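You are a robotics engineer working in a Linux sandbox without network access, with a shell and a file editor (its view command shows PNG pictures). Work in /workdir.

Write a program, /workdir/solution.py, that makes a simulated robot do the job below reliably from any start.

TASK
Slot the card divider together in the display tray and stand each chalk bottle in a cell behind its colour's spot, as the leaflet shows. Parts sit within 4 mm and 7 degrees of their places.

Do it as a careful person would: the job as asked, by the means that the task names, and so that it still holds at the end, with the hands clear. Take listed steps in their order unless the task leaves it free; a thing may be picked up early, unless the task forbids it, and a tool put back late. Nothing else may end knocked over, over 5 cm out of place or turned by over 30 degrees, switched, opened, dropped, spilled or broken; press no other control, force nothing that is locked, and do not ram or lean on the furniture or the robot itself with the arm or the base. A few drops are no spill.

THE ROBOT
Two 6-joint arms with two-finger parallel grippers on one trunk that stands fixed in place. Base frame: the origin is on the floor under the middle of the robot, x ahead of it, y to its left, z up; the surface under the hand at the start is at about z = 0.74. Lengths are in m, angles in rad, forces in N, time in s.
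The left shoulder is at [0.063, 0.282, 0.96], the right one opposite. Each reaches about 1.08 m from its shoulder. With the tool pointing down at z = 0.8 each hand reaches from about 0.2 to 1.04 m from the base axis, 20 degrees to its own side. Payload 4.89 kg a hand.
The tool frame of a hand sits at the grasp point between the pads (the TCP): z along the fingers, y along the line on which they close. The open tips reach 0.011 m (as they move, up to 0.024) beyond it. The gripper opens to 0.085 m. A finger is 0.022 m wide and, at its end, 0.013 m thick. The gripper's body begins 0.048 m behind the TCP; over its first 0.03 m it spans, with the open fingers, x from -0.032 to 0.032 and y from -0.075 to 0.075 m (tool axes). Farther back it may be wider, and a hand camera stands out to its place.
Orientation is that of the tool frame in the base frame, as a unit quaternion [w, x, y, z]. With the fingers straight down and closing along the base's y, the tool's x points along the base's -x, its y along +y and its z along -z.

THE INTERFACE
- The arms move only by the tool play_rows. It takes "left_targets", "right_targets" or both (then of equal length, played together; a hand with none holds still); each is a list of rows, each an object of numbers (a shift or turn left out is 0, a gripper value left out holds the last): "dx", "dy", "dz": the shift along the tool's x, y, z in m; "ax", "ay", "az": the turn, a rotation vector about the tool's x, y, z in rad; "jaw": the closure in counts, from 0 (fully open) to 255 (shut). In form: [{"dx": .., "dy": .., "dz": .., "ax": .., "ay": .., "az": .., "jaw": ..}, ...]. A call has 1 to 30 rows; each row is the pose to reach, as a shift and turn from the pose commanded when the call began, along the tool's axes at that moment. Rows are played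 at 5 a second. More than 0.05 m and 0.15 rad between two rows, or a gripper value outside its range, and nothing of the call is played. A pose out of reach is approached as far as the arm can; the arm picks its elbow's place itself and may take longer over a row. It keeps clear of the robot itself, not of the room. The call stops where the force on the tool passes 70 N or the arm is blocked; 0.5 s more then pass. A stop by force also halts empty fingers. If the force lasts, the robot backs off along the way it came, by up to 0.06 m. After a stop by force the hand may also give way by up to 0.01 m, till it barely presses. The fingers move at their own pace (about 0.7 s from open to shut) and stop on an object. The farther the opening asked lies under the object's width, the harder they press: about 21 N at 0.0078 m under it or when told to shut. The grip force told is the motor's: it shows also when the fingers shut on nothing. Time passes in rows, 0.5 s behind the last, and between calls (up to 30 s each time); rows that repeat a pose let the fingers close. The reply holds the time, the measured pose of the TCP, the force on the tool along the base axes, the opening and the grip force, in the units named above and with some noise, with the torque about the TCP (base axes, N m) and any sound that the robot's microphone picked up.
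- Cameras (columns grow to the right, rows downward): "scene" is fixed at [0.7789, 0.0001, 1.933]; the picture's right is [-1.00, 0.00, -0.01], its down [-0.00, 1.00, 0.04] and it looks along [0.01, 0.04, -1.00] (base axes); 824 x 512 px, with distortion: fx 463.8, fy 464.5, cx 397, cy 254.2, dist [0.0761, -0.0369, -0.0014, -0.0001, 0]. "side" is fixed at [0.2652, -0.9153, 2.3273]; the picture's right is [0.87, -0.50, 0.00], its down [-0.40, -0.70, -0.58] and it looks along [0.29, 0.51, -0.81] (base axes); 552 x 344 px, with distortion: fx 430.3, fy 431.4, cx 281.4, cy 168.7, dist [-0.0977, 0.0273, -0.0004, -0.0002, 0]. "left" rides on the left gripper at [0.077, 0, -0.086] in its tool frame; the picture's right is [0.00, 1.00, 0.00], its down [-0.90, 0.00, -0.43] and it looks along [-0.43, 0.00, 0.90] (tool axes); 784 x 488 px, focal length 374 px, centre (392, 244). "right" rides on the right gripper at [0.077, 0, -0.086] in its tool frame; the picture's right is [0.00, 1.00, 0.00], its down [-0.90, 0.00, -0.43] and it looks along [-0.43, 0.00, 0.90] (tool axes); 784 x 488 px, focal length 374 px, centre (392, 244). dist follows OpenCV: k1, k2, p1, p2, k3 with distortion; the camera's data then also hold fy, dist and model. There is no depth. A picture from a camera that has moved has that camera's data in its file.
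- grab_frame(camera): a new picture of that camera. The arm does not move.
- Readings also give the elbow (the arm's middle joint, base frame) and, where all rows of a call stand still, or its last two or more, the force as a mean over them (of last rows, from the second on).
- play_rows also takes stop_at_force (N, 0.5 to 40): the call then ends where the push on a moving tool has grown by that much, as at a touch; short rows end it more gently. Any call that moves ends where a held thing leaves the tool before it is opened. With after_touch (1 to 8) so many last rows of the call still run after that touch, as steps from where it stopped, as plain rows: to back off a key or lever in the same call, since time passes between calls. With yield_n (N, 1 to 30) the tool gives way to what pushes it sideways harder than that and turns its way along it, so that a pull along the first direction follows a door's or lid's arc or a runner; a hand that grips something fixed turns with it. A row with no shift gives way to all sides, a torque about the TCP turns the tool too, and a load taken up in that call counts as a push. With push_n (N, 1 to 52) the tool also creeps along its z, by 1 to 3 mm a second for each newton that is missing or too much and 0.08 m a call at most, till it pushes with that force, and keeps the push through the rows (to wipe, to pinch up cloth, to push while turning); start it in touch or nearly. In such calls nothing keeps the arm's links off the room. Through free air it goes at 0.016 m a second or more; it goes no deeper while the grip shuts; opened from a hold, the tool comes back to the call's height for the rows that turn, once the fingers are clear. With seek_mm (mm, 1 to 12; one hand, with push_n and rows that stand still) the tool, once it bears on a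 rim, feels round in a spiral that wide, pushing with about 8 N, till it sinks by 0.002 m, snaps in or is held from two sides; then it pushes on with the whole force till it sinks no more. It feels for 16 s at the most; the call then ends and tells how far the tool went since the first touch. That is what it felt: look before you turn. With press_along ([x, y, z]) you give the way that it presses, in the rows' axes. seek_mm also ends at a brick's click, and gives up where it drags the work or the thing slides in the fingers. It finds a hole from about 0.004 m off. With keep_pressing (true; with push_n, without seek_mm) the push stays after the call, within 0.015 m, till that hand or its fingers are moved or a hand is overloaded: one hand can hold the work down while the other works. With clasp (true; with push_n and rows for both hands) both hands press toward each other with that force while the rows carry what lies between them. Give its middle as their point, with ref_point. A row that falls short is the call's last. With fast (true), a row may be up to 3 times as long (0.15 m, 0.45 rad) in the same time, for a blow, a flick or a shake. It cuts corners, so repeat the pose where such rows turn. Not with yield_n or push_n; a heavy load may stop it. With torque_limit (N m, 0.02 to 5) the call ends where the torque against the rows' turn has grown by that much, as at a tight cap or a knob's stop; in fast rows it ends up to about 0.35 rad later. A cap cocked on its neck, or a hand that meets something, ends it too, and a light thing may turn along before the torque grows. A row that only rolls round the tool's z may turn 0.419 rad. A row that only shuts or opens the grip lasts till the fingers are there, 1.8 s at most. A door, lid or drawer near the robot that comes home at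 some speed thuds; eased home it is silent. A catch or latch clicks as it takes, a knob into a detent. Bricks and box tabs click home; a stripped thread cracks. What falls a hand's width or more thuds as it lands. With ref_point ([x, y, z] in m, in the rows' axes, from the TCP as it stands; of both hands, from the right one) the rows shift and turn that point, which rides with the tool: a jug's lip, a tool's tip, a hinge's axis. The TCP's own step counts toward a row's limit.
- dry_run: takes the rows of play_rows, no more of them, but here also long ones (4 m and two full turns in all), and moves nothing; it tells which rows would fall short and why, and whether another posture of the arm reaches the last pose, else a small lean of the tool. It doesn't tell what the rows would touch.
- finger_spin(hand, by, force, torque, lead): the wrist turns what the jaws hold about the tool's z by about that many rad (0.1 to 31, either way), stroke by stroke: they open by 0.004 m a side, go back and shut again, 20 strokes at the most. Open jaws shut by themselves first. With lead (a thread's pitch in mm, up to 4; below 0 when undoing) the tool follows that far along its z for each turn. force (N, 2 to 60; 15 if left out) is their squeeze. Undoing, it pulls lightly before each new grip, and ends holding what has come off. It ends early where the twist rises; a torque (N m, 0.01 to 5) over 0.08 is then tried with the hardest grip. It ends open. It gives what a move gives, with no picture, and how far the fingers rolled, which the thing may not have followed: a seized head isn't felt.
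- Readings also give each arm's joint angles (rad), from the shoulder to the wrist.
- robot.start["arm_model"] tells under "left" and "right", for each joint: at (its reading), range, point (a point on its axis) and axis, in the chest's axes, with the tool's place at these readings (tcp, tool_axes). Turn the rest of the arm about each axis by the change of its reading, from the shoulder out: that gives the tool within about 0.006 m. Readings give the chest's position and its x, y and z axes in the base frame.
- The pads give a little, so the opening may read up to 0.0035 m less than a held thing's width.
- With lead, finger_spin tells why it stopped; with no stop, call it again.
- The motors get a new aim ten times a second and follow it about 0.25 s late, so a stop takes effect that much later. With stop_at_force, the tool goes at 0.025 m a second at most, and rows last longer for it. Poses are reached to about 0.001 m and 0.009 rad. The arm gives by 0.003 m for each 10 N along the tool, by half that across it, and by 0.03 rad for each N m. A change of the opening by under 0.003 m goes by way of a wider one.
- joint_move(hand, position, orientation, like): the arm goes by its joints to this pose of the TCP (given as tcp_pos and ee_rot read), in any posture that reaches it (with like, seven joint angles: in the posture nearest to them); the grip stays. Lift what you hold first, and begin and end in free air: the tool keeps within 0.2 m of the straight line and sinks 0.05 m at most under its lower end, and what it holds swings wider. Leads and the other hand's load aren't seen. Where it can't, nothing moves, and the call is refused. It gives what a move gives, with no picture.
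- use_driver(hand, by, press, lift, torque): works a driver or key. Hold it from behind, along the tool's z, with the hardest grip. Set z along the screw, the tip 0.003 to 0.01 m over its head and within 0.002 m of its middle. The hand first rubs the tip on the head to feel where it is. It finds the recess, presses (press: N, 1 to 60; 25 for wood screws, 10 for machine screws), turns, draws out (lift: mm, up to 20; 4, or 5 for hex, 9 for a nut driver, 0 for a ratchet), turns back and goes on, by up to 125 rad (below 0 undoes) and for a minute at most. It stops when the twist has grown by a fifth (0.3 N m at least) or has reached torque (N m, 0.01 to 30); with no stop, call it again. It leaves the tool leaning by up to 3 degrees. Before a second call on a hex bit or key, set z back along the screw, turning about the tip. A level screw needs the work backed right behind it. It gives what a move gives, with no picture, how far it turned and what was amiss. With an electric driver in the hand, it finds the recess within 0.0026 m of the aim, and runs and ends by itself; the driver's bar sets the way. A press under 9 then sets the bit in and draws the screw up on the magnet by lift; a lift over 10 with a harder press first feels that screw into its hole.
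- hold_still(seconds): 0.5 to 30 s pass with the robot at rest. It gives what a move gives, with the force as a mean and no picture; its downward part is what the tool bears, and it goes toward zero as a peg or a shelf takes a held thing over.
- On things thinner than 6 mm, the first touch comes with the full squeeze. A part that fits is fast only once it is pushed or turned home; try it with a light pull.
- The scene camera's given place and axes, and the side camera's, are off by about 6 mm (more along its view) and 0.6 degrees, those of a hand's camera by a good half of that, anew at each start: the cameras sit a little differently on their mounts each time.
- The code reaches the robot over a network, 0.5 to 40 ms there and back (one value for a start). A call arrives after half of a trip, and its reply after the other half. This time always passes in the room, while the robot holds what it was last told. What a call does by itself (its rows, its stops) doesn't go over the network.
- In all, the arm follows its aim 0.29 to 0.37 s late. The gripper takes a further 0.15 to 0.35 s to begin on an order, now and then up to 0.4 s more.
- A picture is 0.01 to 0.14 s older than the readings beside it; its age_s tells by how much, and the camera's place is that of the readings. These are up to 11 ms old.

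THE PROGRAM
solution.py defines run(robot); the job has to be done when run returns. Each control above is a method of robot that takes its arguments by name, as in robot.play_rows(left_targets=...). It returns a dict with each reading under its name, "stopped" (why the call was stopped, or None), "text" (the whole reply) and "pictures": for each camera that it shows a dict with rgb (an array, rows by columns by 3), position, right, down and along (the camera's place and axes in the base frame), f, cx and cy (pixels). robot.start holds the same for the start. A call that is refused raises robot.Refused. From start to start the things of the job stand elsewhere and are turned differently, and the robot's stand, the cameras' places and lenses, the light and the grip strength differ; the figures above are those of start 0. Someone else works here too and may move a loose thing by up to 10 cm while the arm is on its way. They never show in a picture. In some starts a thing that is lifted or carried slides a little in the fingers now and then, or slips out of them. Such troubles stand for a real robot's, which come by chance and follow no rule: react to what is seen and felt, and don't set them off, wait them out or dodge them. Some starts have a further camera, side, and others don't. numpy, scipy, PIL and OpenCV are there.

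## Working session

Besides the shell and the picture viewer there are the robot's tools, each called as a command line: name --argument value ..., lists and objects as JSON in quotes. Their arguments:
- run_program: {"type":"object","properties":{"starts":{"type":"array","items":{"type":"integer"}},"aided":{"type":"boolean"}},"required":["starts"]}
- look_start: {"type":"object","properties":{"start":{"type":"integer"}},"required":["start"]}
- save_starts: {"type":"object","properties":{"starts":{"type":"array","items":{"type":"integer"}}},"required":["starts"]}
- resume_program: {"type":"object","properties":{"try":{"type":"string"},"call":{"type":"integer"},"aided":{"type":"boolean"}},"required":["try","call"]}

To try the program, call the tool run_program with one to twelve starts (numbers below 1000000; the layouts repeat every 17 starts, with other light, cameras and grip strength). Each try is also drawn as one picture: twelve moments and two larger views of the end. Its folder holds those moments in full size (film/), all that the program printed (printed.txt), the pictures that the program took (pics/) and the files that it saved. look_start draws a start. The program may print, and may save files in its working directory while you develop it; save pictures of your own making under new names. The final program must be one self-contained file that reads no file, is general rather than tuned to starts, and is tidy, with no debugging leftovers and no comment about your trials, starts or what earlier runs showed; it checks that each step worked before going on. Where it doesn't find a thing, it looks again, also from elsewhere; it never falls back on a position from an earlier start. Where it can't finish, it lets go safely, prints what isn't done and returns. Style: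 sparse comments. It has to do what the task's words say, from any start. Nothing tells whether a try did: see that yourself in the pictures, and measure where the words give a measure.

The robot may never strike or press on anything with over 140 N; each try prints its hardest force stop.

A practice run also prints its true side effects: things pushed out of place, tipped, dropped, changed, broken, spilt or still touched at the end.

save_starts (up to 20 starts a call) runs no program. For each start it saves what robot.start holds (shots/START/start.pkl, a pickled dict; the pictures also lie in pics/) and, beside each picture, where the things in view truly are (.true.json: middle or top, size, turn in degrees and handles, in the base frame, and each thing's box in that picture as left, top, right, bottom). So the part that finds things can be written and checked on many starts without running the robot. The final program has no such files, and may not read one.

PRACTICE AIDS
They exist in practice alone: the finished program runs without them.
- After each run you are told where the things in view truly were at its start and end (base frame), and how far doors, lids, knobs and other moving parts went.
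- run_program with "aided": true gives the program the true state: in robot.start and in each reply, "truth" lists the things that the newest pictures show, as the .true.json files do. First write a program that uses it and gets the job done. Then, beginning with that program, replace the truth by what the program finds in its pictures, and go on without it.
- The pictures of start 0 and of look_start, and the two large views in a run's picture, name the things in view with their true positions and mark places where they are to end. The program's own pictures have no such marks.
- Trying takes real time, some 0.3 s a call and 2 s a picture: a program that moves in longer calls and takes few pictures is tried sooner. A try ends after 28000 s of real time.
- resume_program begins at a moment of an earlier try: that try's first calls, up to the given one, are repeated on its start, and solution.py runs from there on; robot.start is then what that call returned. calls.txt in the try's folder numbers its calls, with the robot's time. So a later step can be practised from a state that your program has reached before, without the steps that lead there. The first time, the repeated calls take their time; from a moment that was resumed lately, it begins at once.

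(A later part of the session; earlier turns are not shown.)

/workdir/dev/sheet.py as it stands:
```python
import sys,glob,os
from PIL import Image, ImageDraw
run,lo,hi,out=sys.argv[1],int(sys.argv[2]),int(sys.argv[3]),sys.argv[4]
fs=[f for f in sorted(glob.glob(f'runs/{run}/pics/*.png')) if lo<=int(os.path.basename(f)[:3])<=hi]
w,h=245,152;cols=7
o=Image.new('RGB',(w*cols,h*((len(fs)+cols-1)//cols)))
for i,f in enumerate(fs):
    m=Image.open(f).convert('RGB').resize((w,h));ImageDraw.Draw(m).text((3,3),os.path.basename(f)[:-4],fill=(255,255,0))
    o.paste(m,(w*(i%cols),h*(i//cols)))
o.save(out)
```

View /tmp/s409.png

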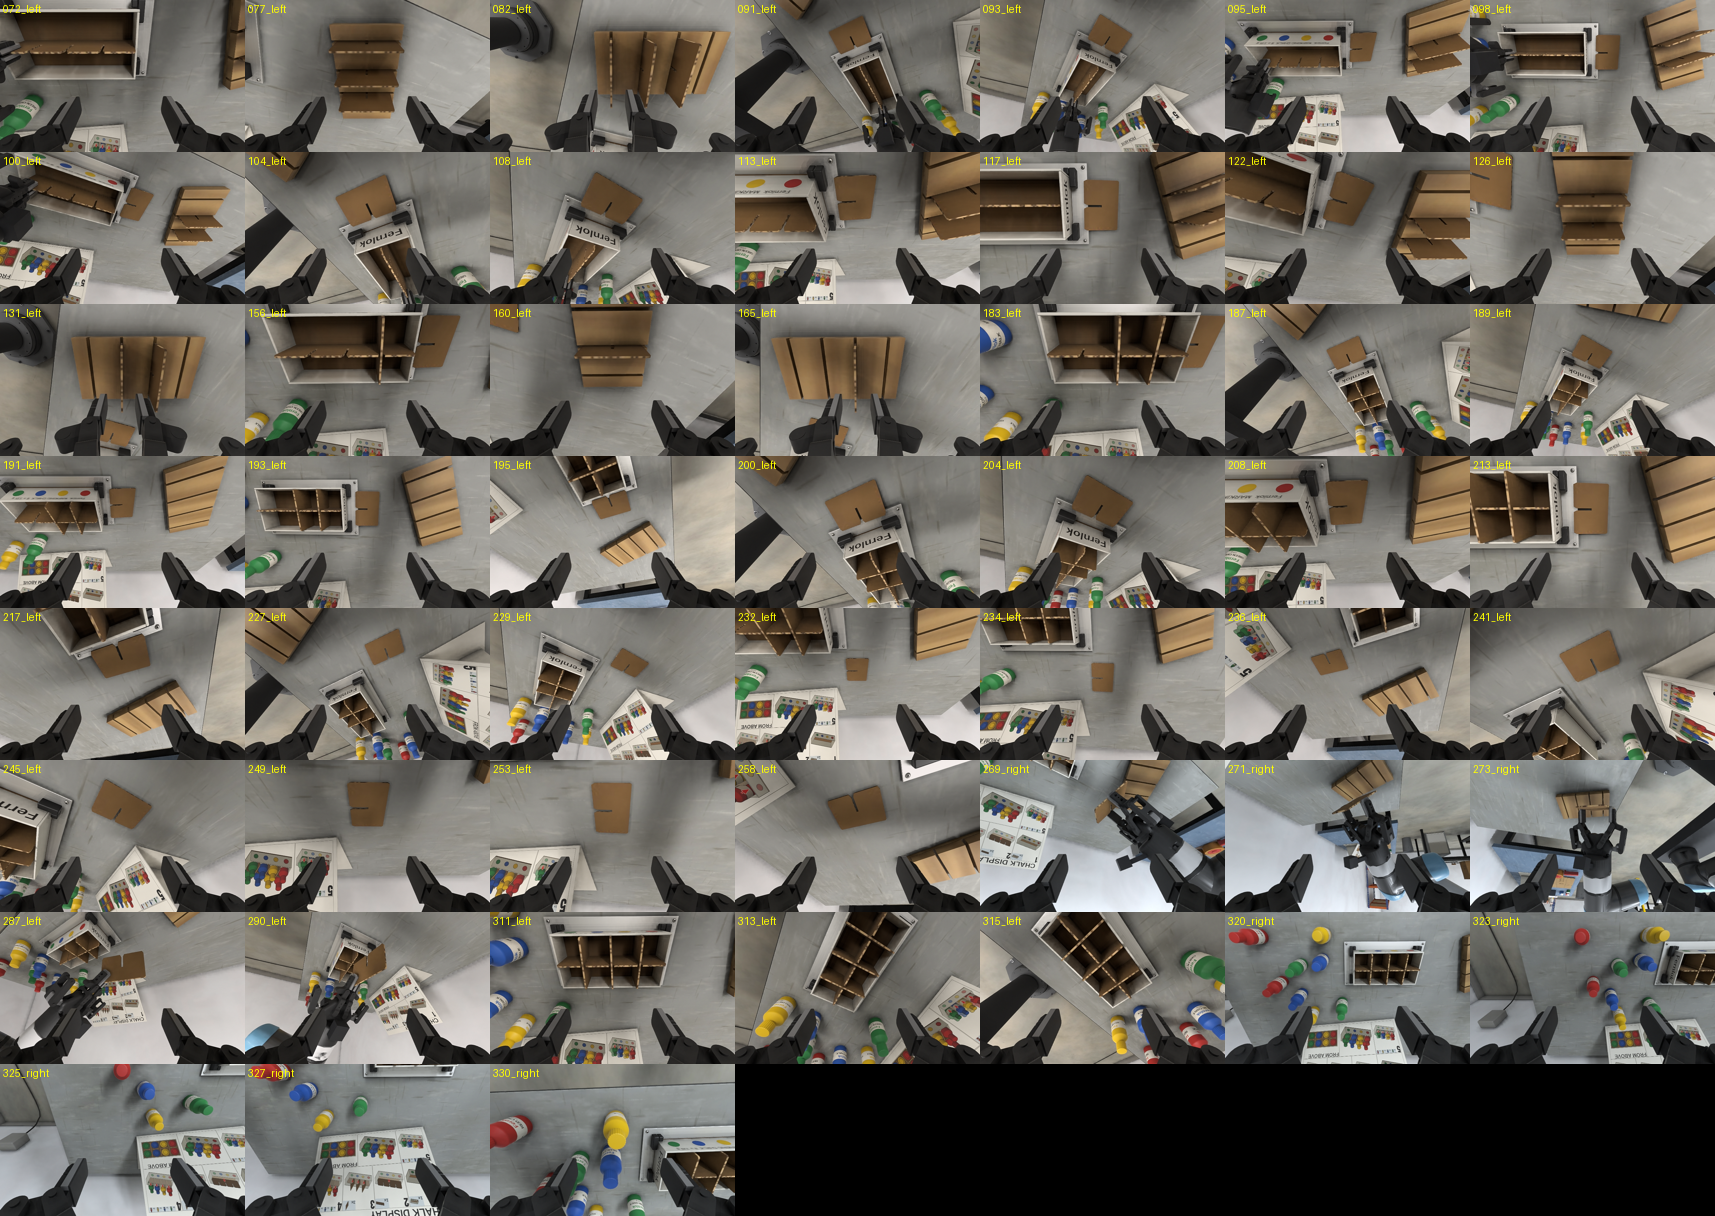

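View /tmp/s401.png

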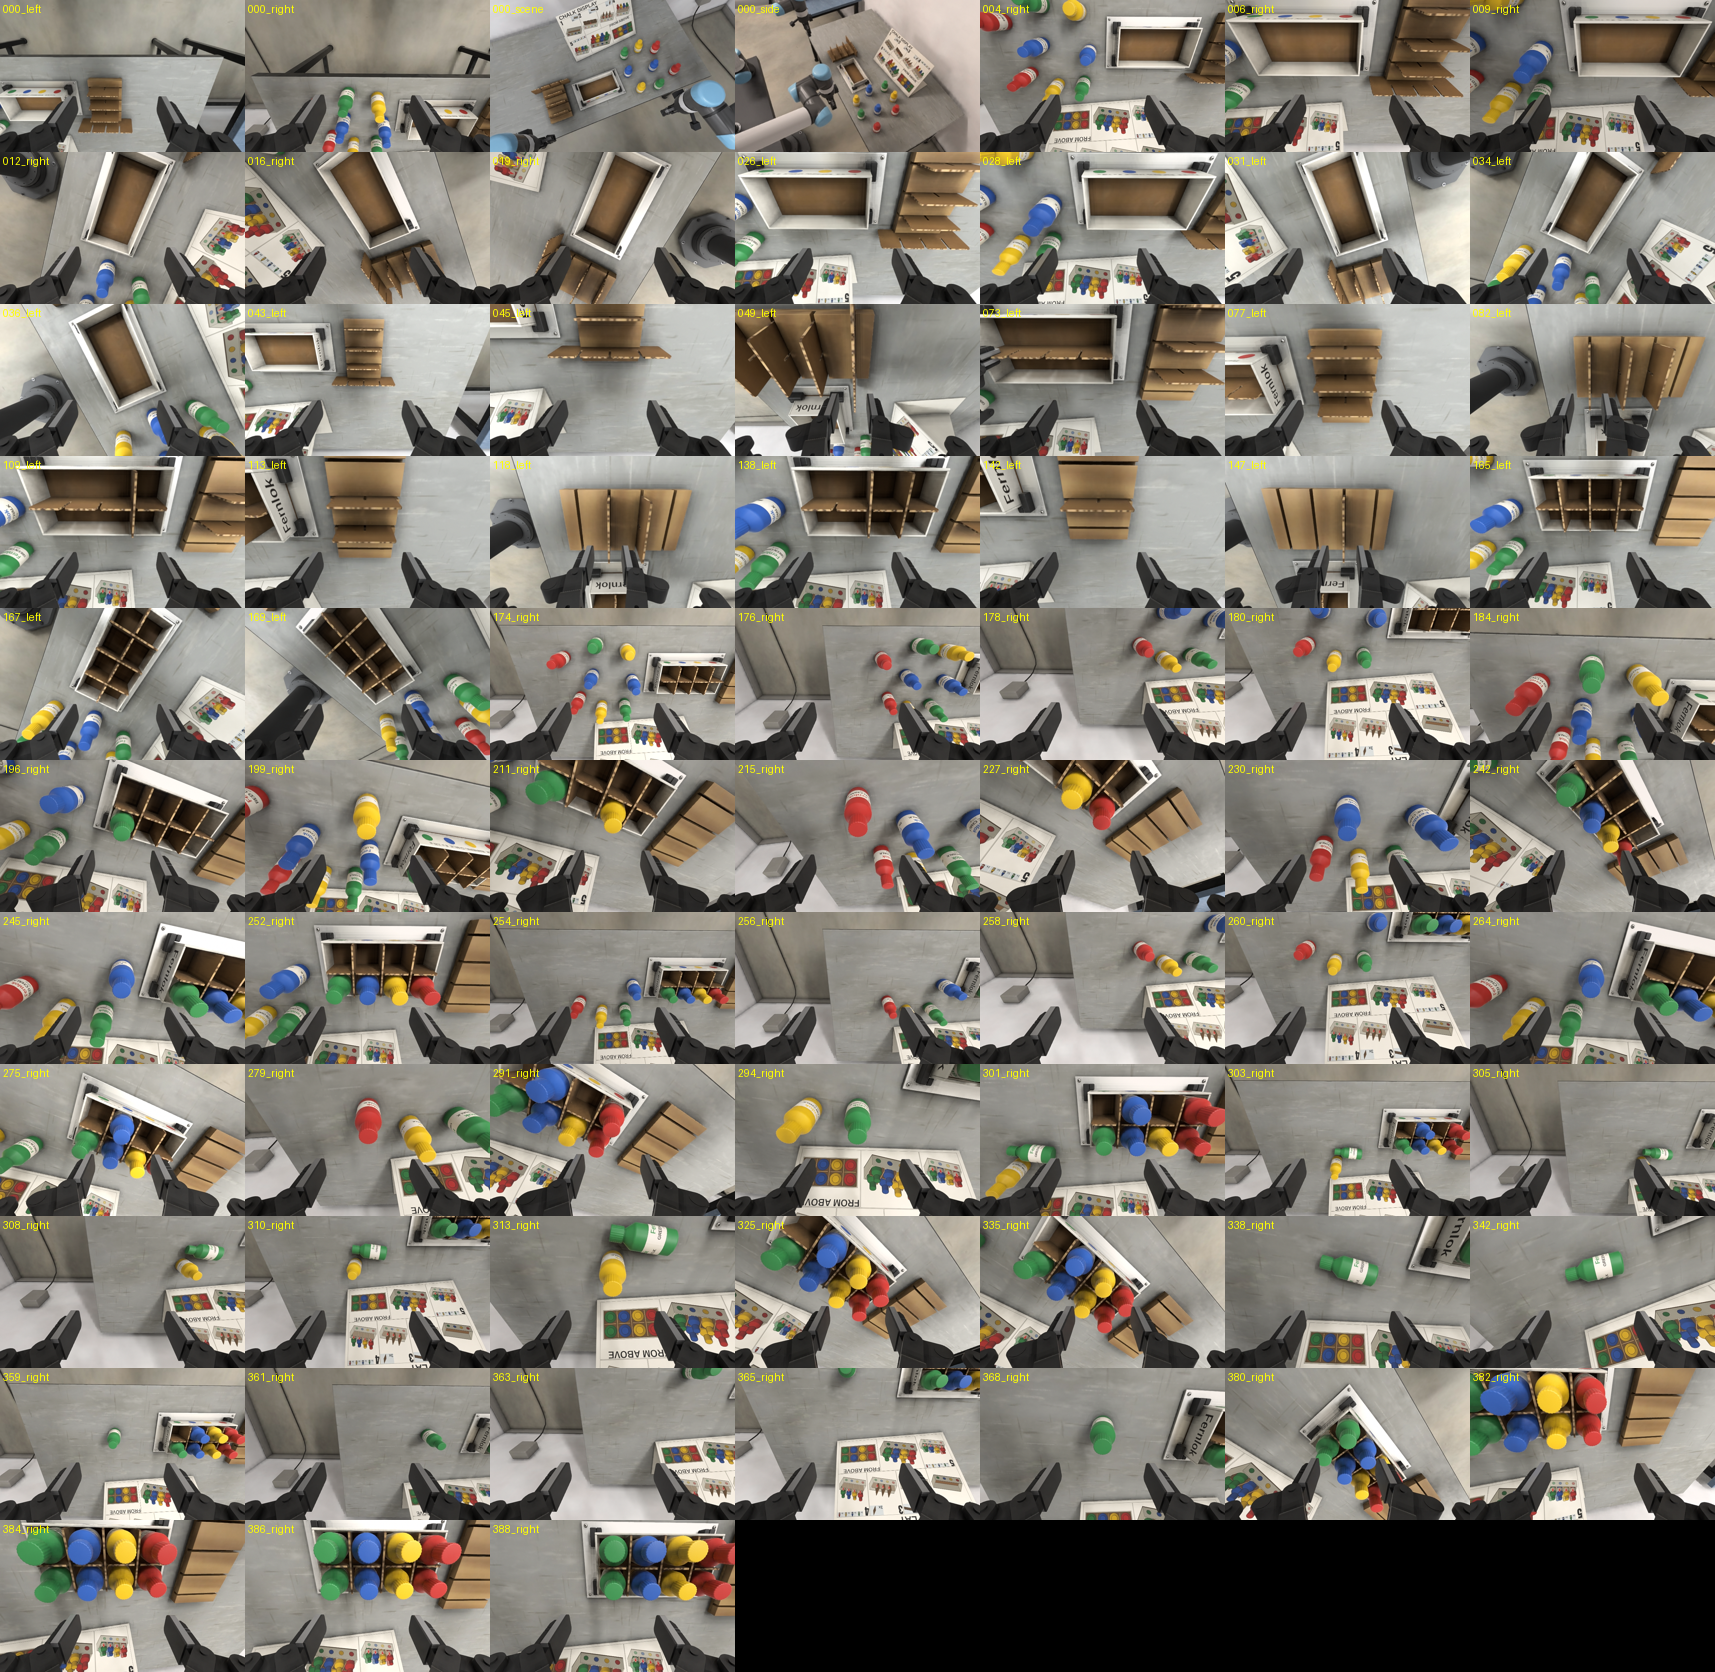

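View /tmp/s406.png

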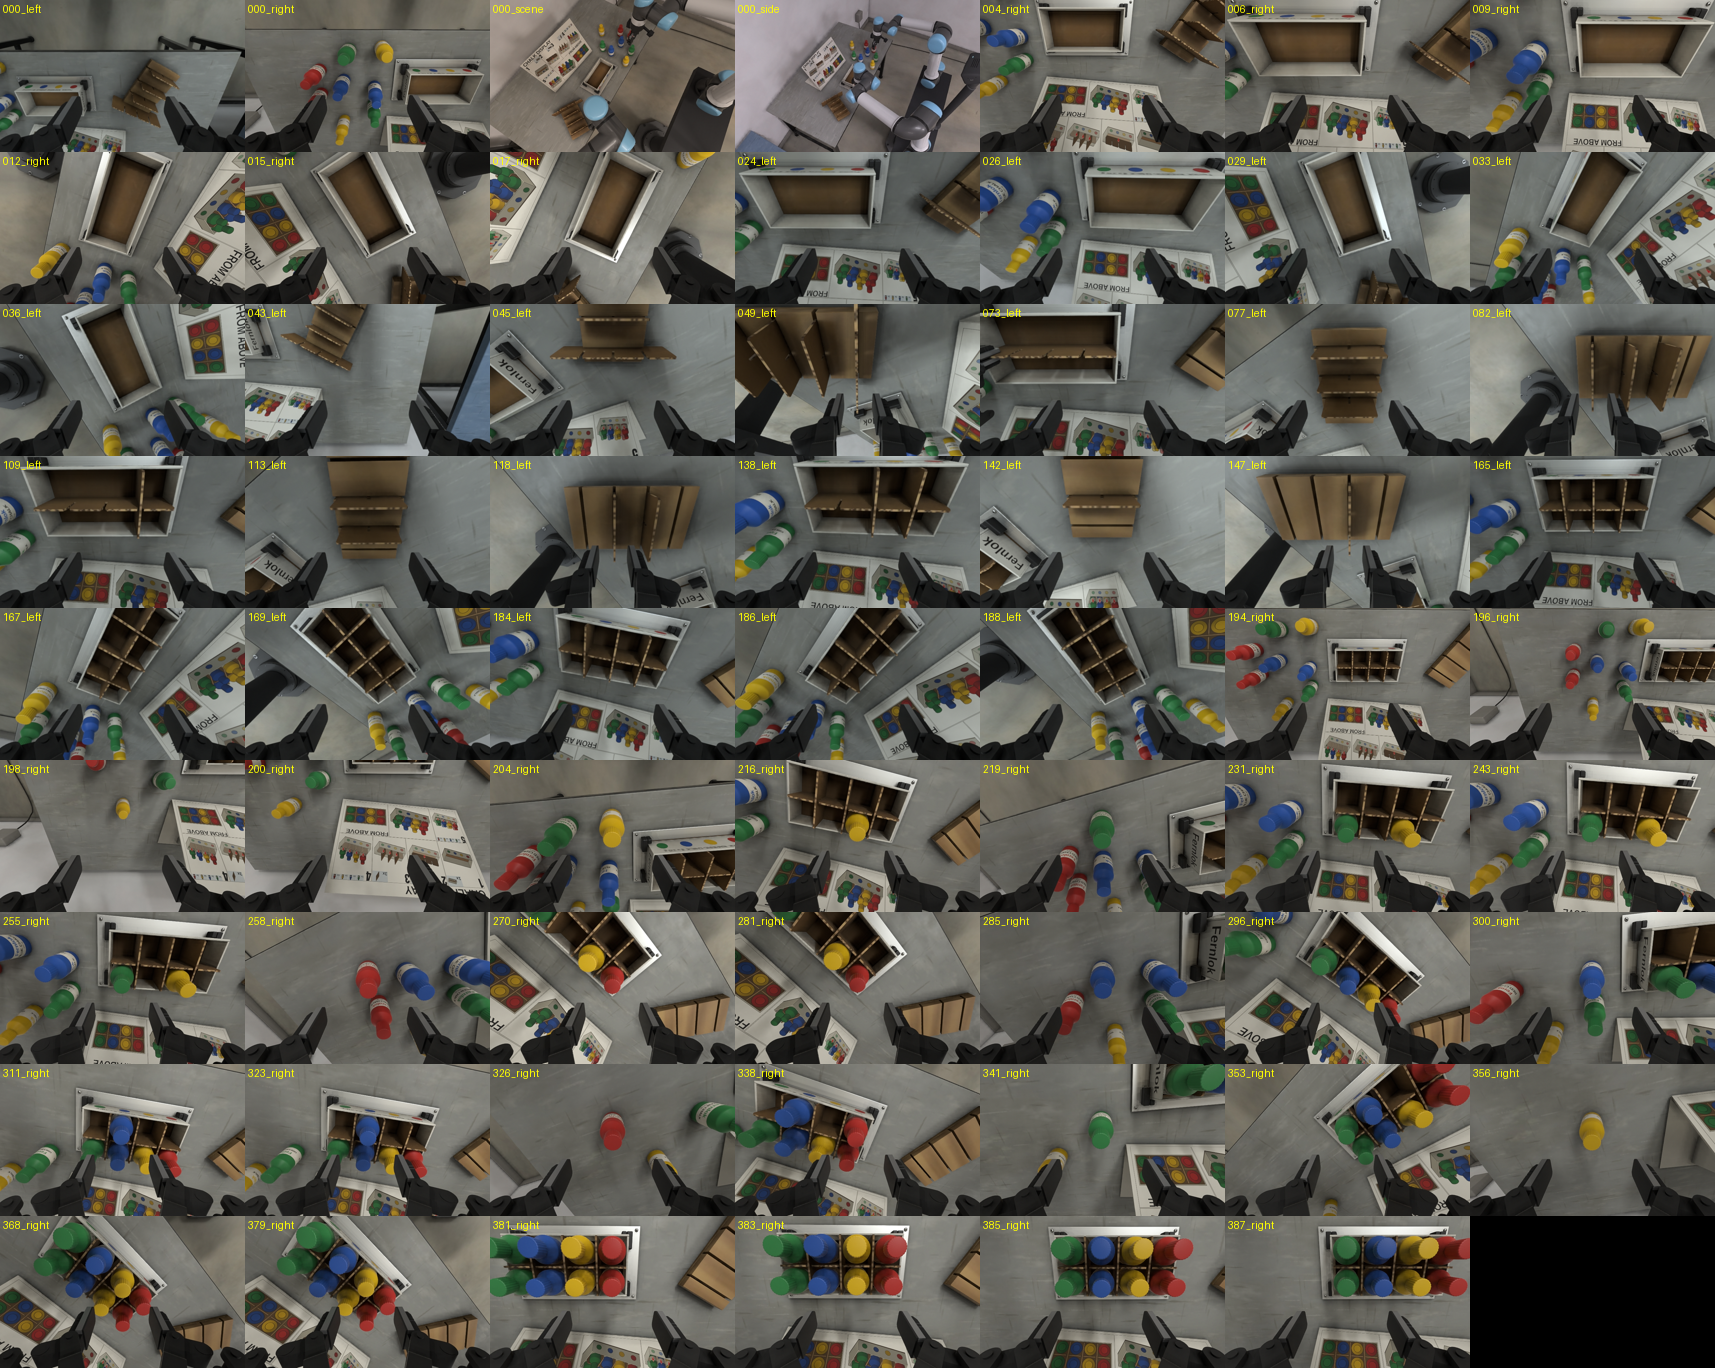

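View /tmp/s408.png

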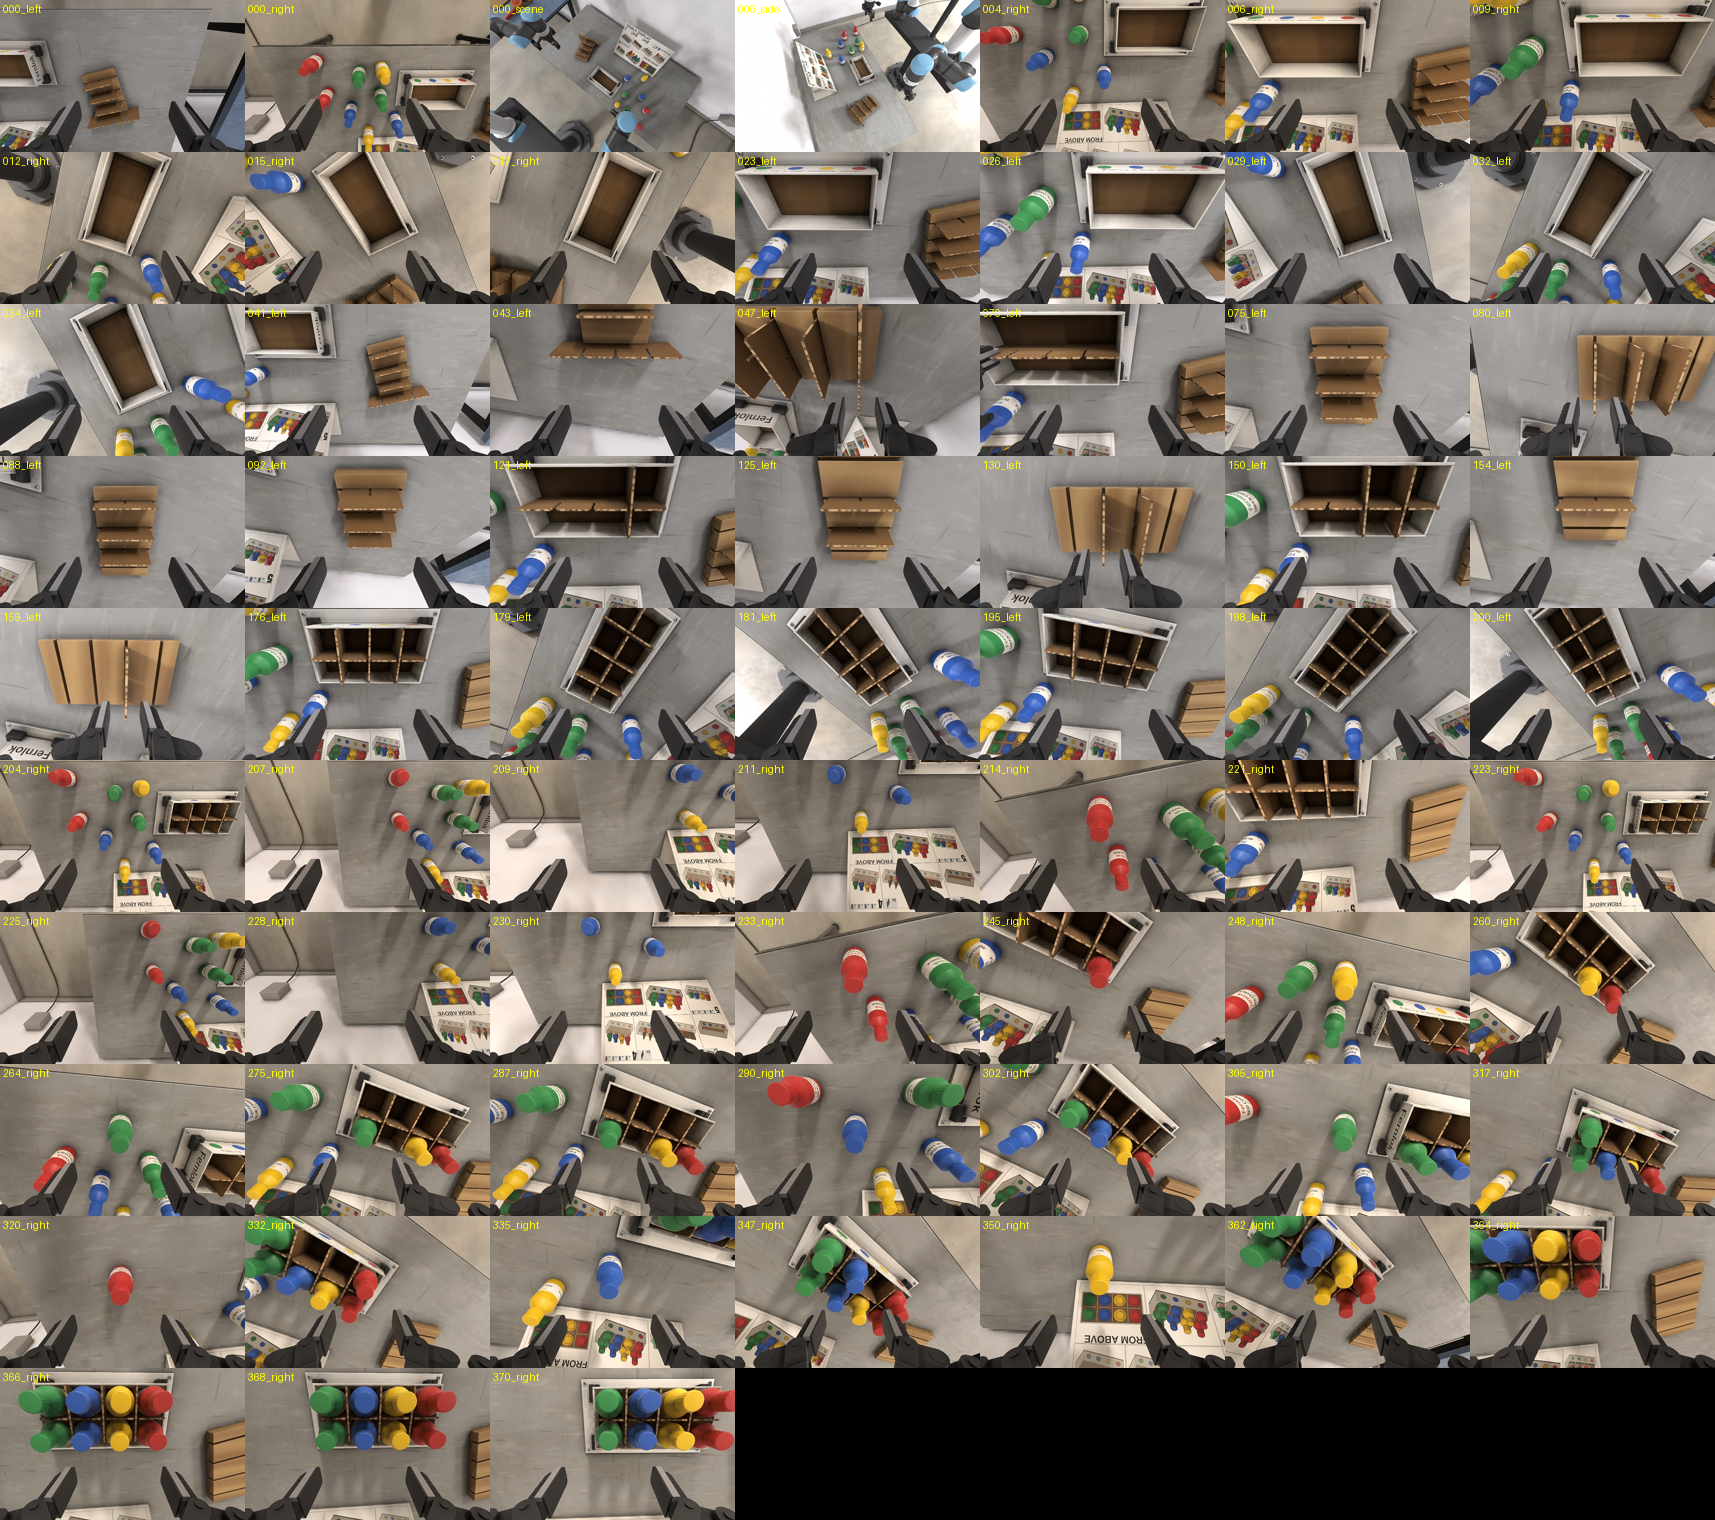

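```bash
cd /workdir; for s in 400 401 402 403 404 405 406 407 408 409 410 411; do echo "$s left $(ls runs/061_start$s/pics/*_left.png | wc -l) right $(ls runs/061_start$s/pics/*_right.png | wc -l)  $(tail -1 runs/061_start$s/calls.txt)"; done
cat > /tmp/sheet2.py <<'E'
import sys,glob,os
from PIL import Image, ImageDraw
def sheet(runs,out):
    w,h=172,107;cols=10
    rows=[]
    for r in runs:
        fs=[f for f in sorted(glob.glob(f'/workdir/runs/061_start{r}/pics/*.png')) if int(os.path.basename(f)[:3])>=40]
        n=(len(fs)+cols-1)//cols
        o=Image.new('RGB',(w*cols,h*n+6),(255,255,255))
        for i,f in enumerate(fs):
            m=Image.open(f).convert('RGB').resize((w,h));ImageDraw.Draw(m).text((3,3),f'{r} '+os.path.basename(f)[:-4],fill=(255,255,0))
            o.paste(m,(w*(i%cols),h*(i//cols)))
        rows.append(o)
    O=Image.new('RGB',(w*cols,sum(o.height for o in rows)));y=0
    for o in rows: O.paste(o,(0,y));y+=o.height
    O.save(out)
sheet([403,404,410],'/tmp/t1.png'); sheet([400,405],'/tmp/t2.png'); sheet([402,407,411],'/tmp/t3.png')
E
python3 /tmp/sheet2.py
```

```text
400 left 21 right 32  283 631.3 s play_rows
401 left 21 right 50  343 752.9 s play_rows
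402 left 21 right 31  270 585.8 s play_rows
403 left 21 right 33  294 621.9 s play_rows
404 left 24 right 32  296 652.5 s play_rows
405 left 21 right 32  278 600.2 s play_rows
406 left 24 right 36  343 737.0 s play_rows
407 left 21 right 31  271 587.3 s play_rows
408 left 26 right 38  324 697.4 s play_rows
409 left 53 right 41  432 1042.3 s play_rows
410 left 21 right 33  293 620.3 s play_rows
411 left 21 right 31  270 584.6 s play_rows
```

View /tmp/t1.png

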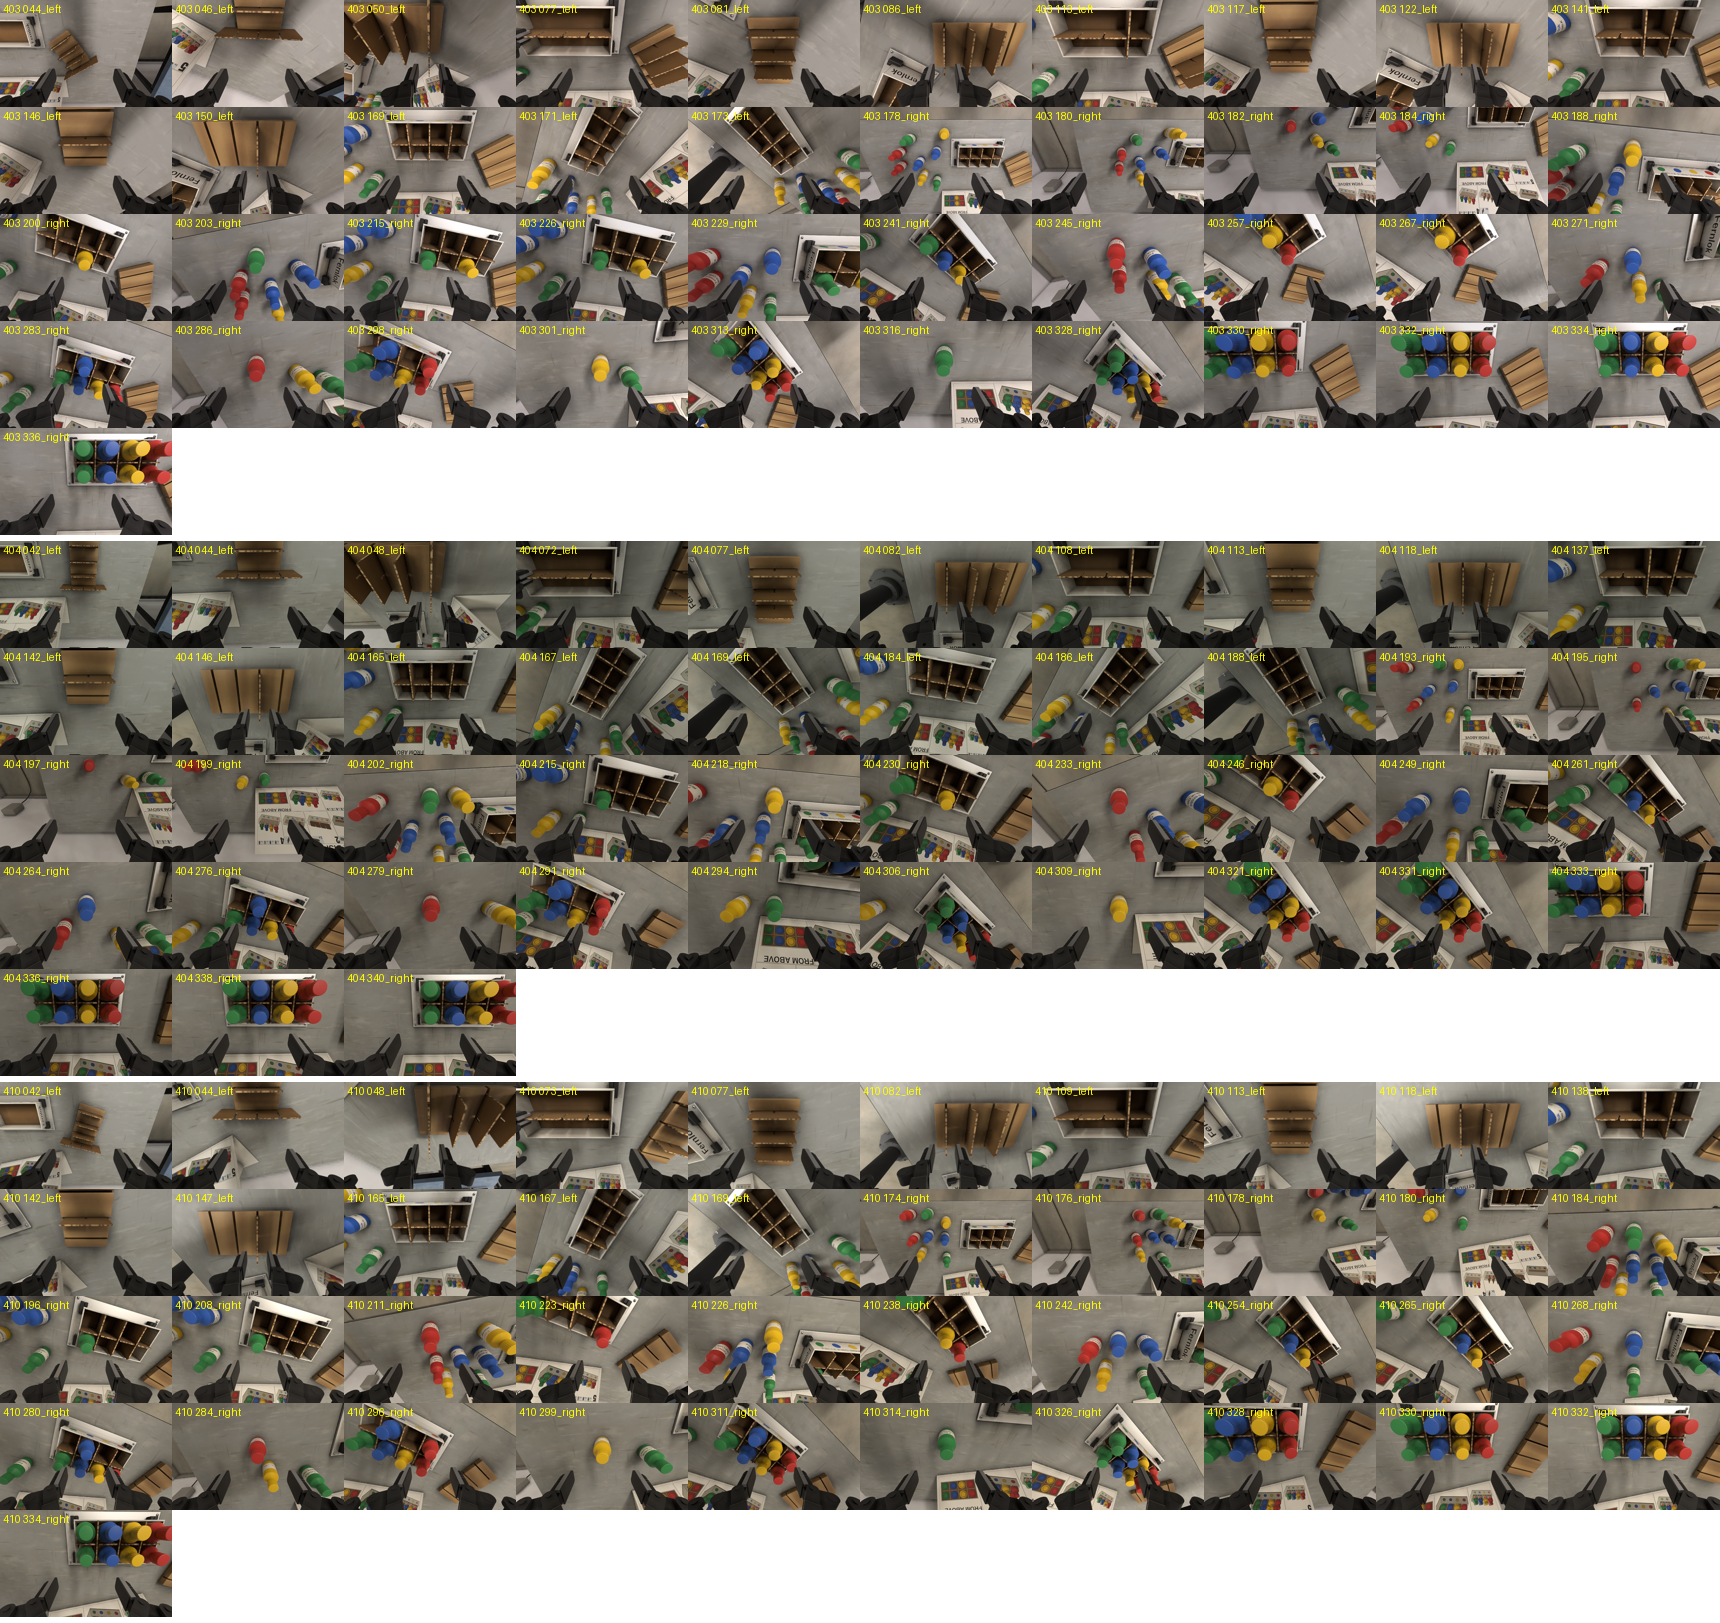

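View /tmp/t2.png

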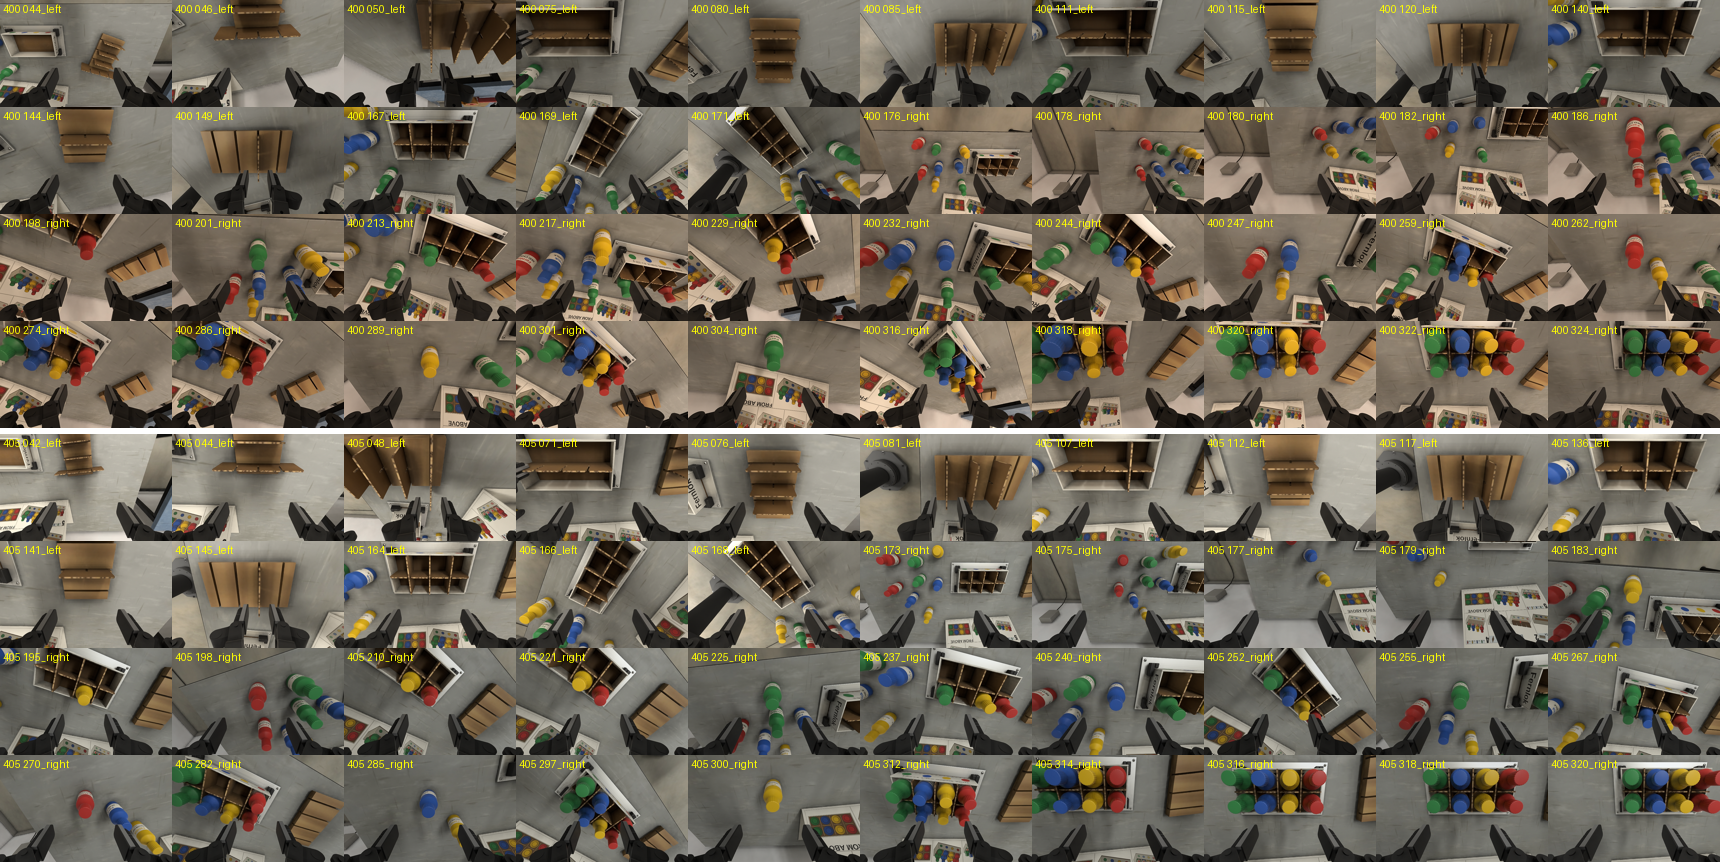

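View /tmp/t3.png

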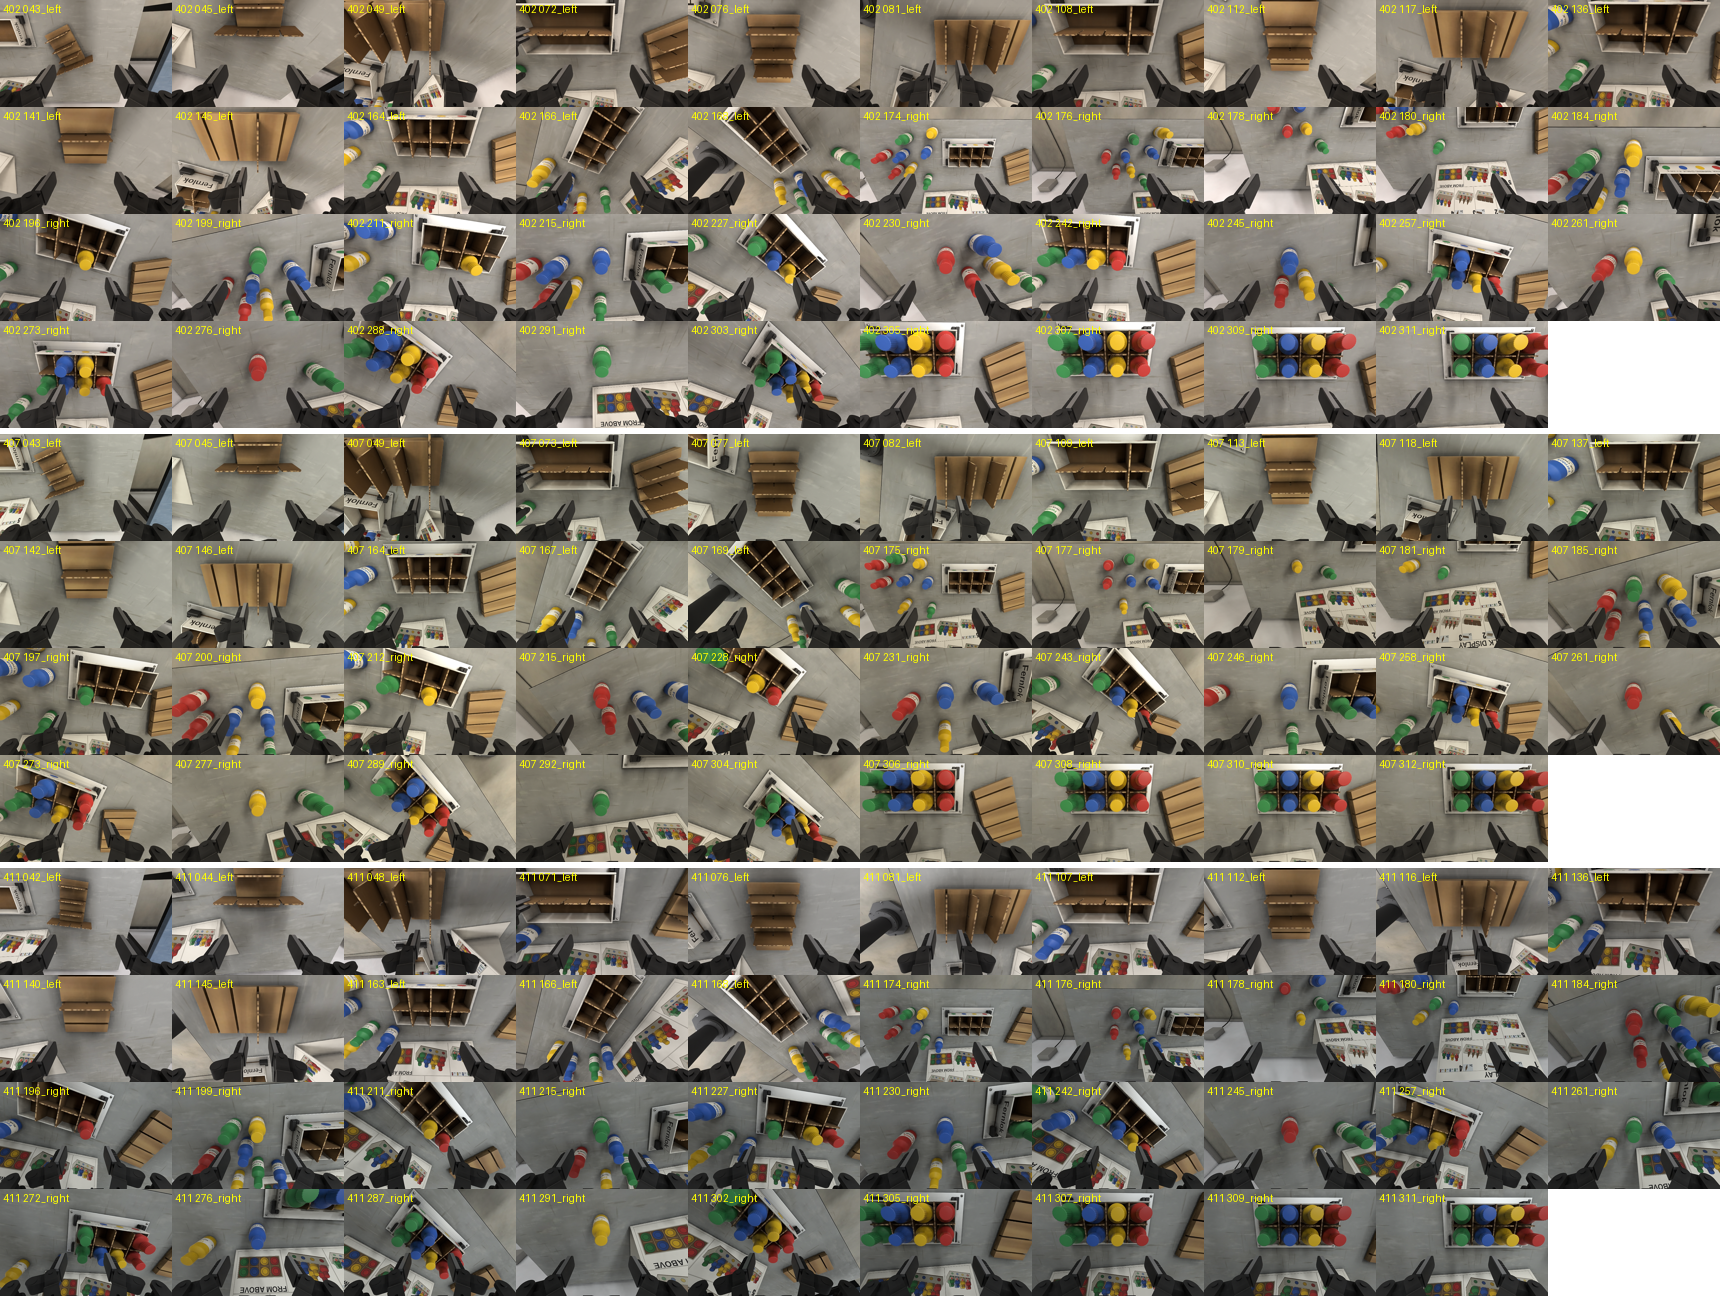

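```bash
cd /workdir; python3 dev/sheet.py 061_start409 330 999 /tmp/s409c.png; md5sum solution.py runs/061_start409/solution.py
```

```text
b2b92631614d2e5d2dd0acf412939a4a  solution.py
b2b92631614d2e5d2dd0acf412939a4a  runs/061_start409/solution.py
```

View /tmp/s409c.png

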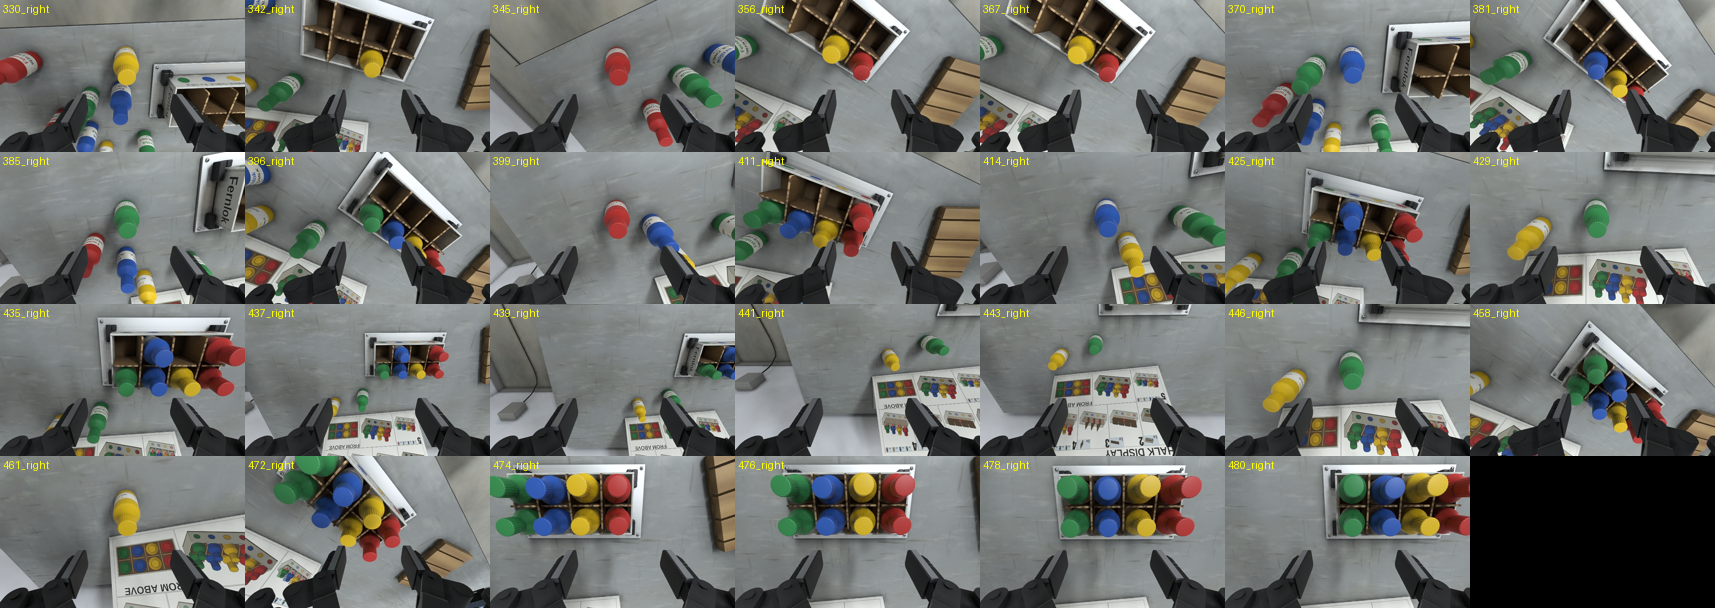

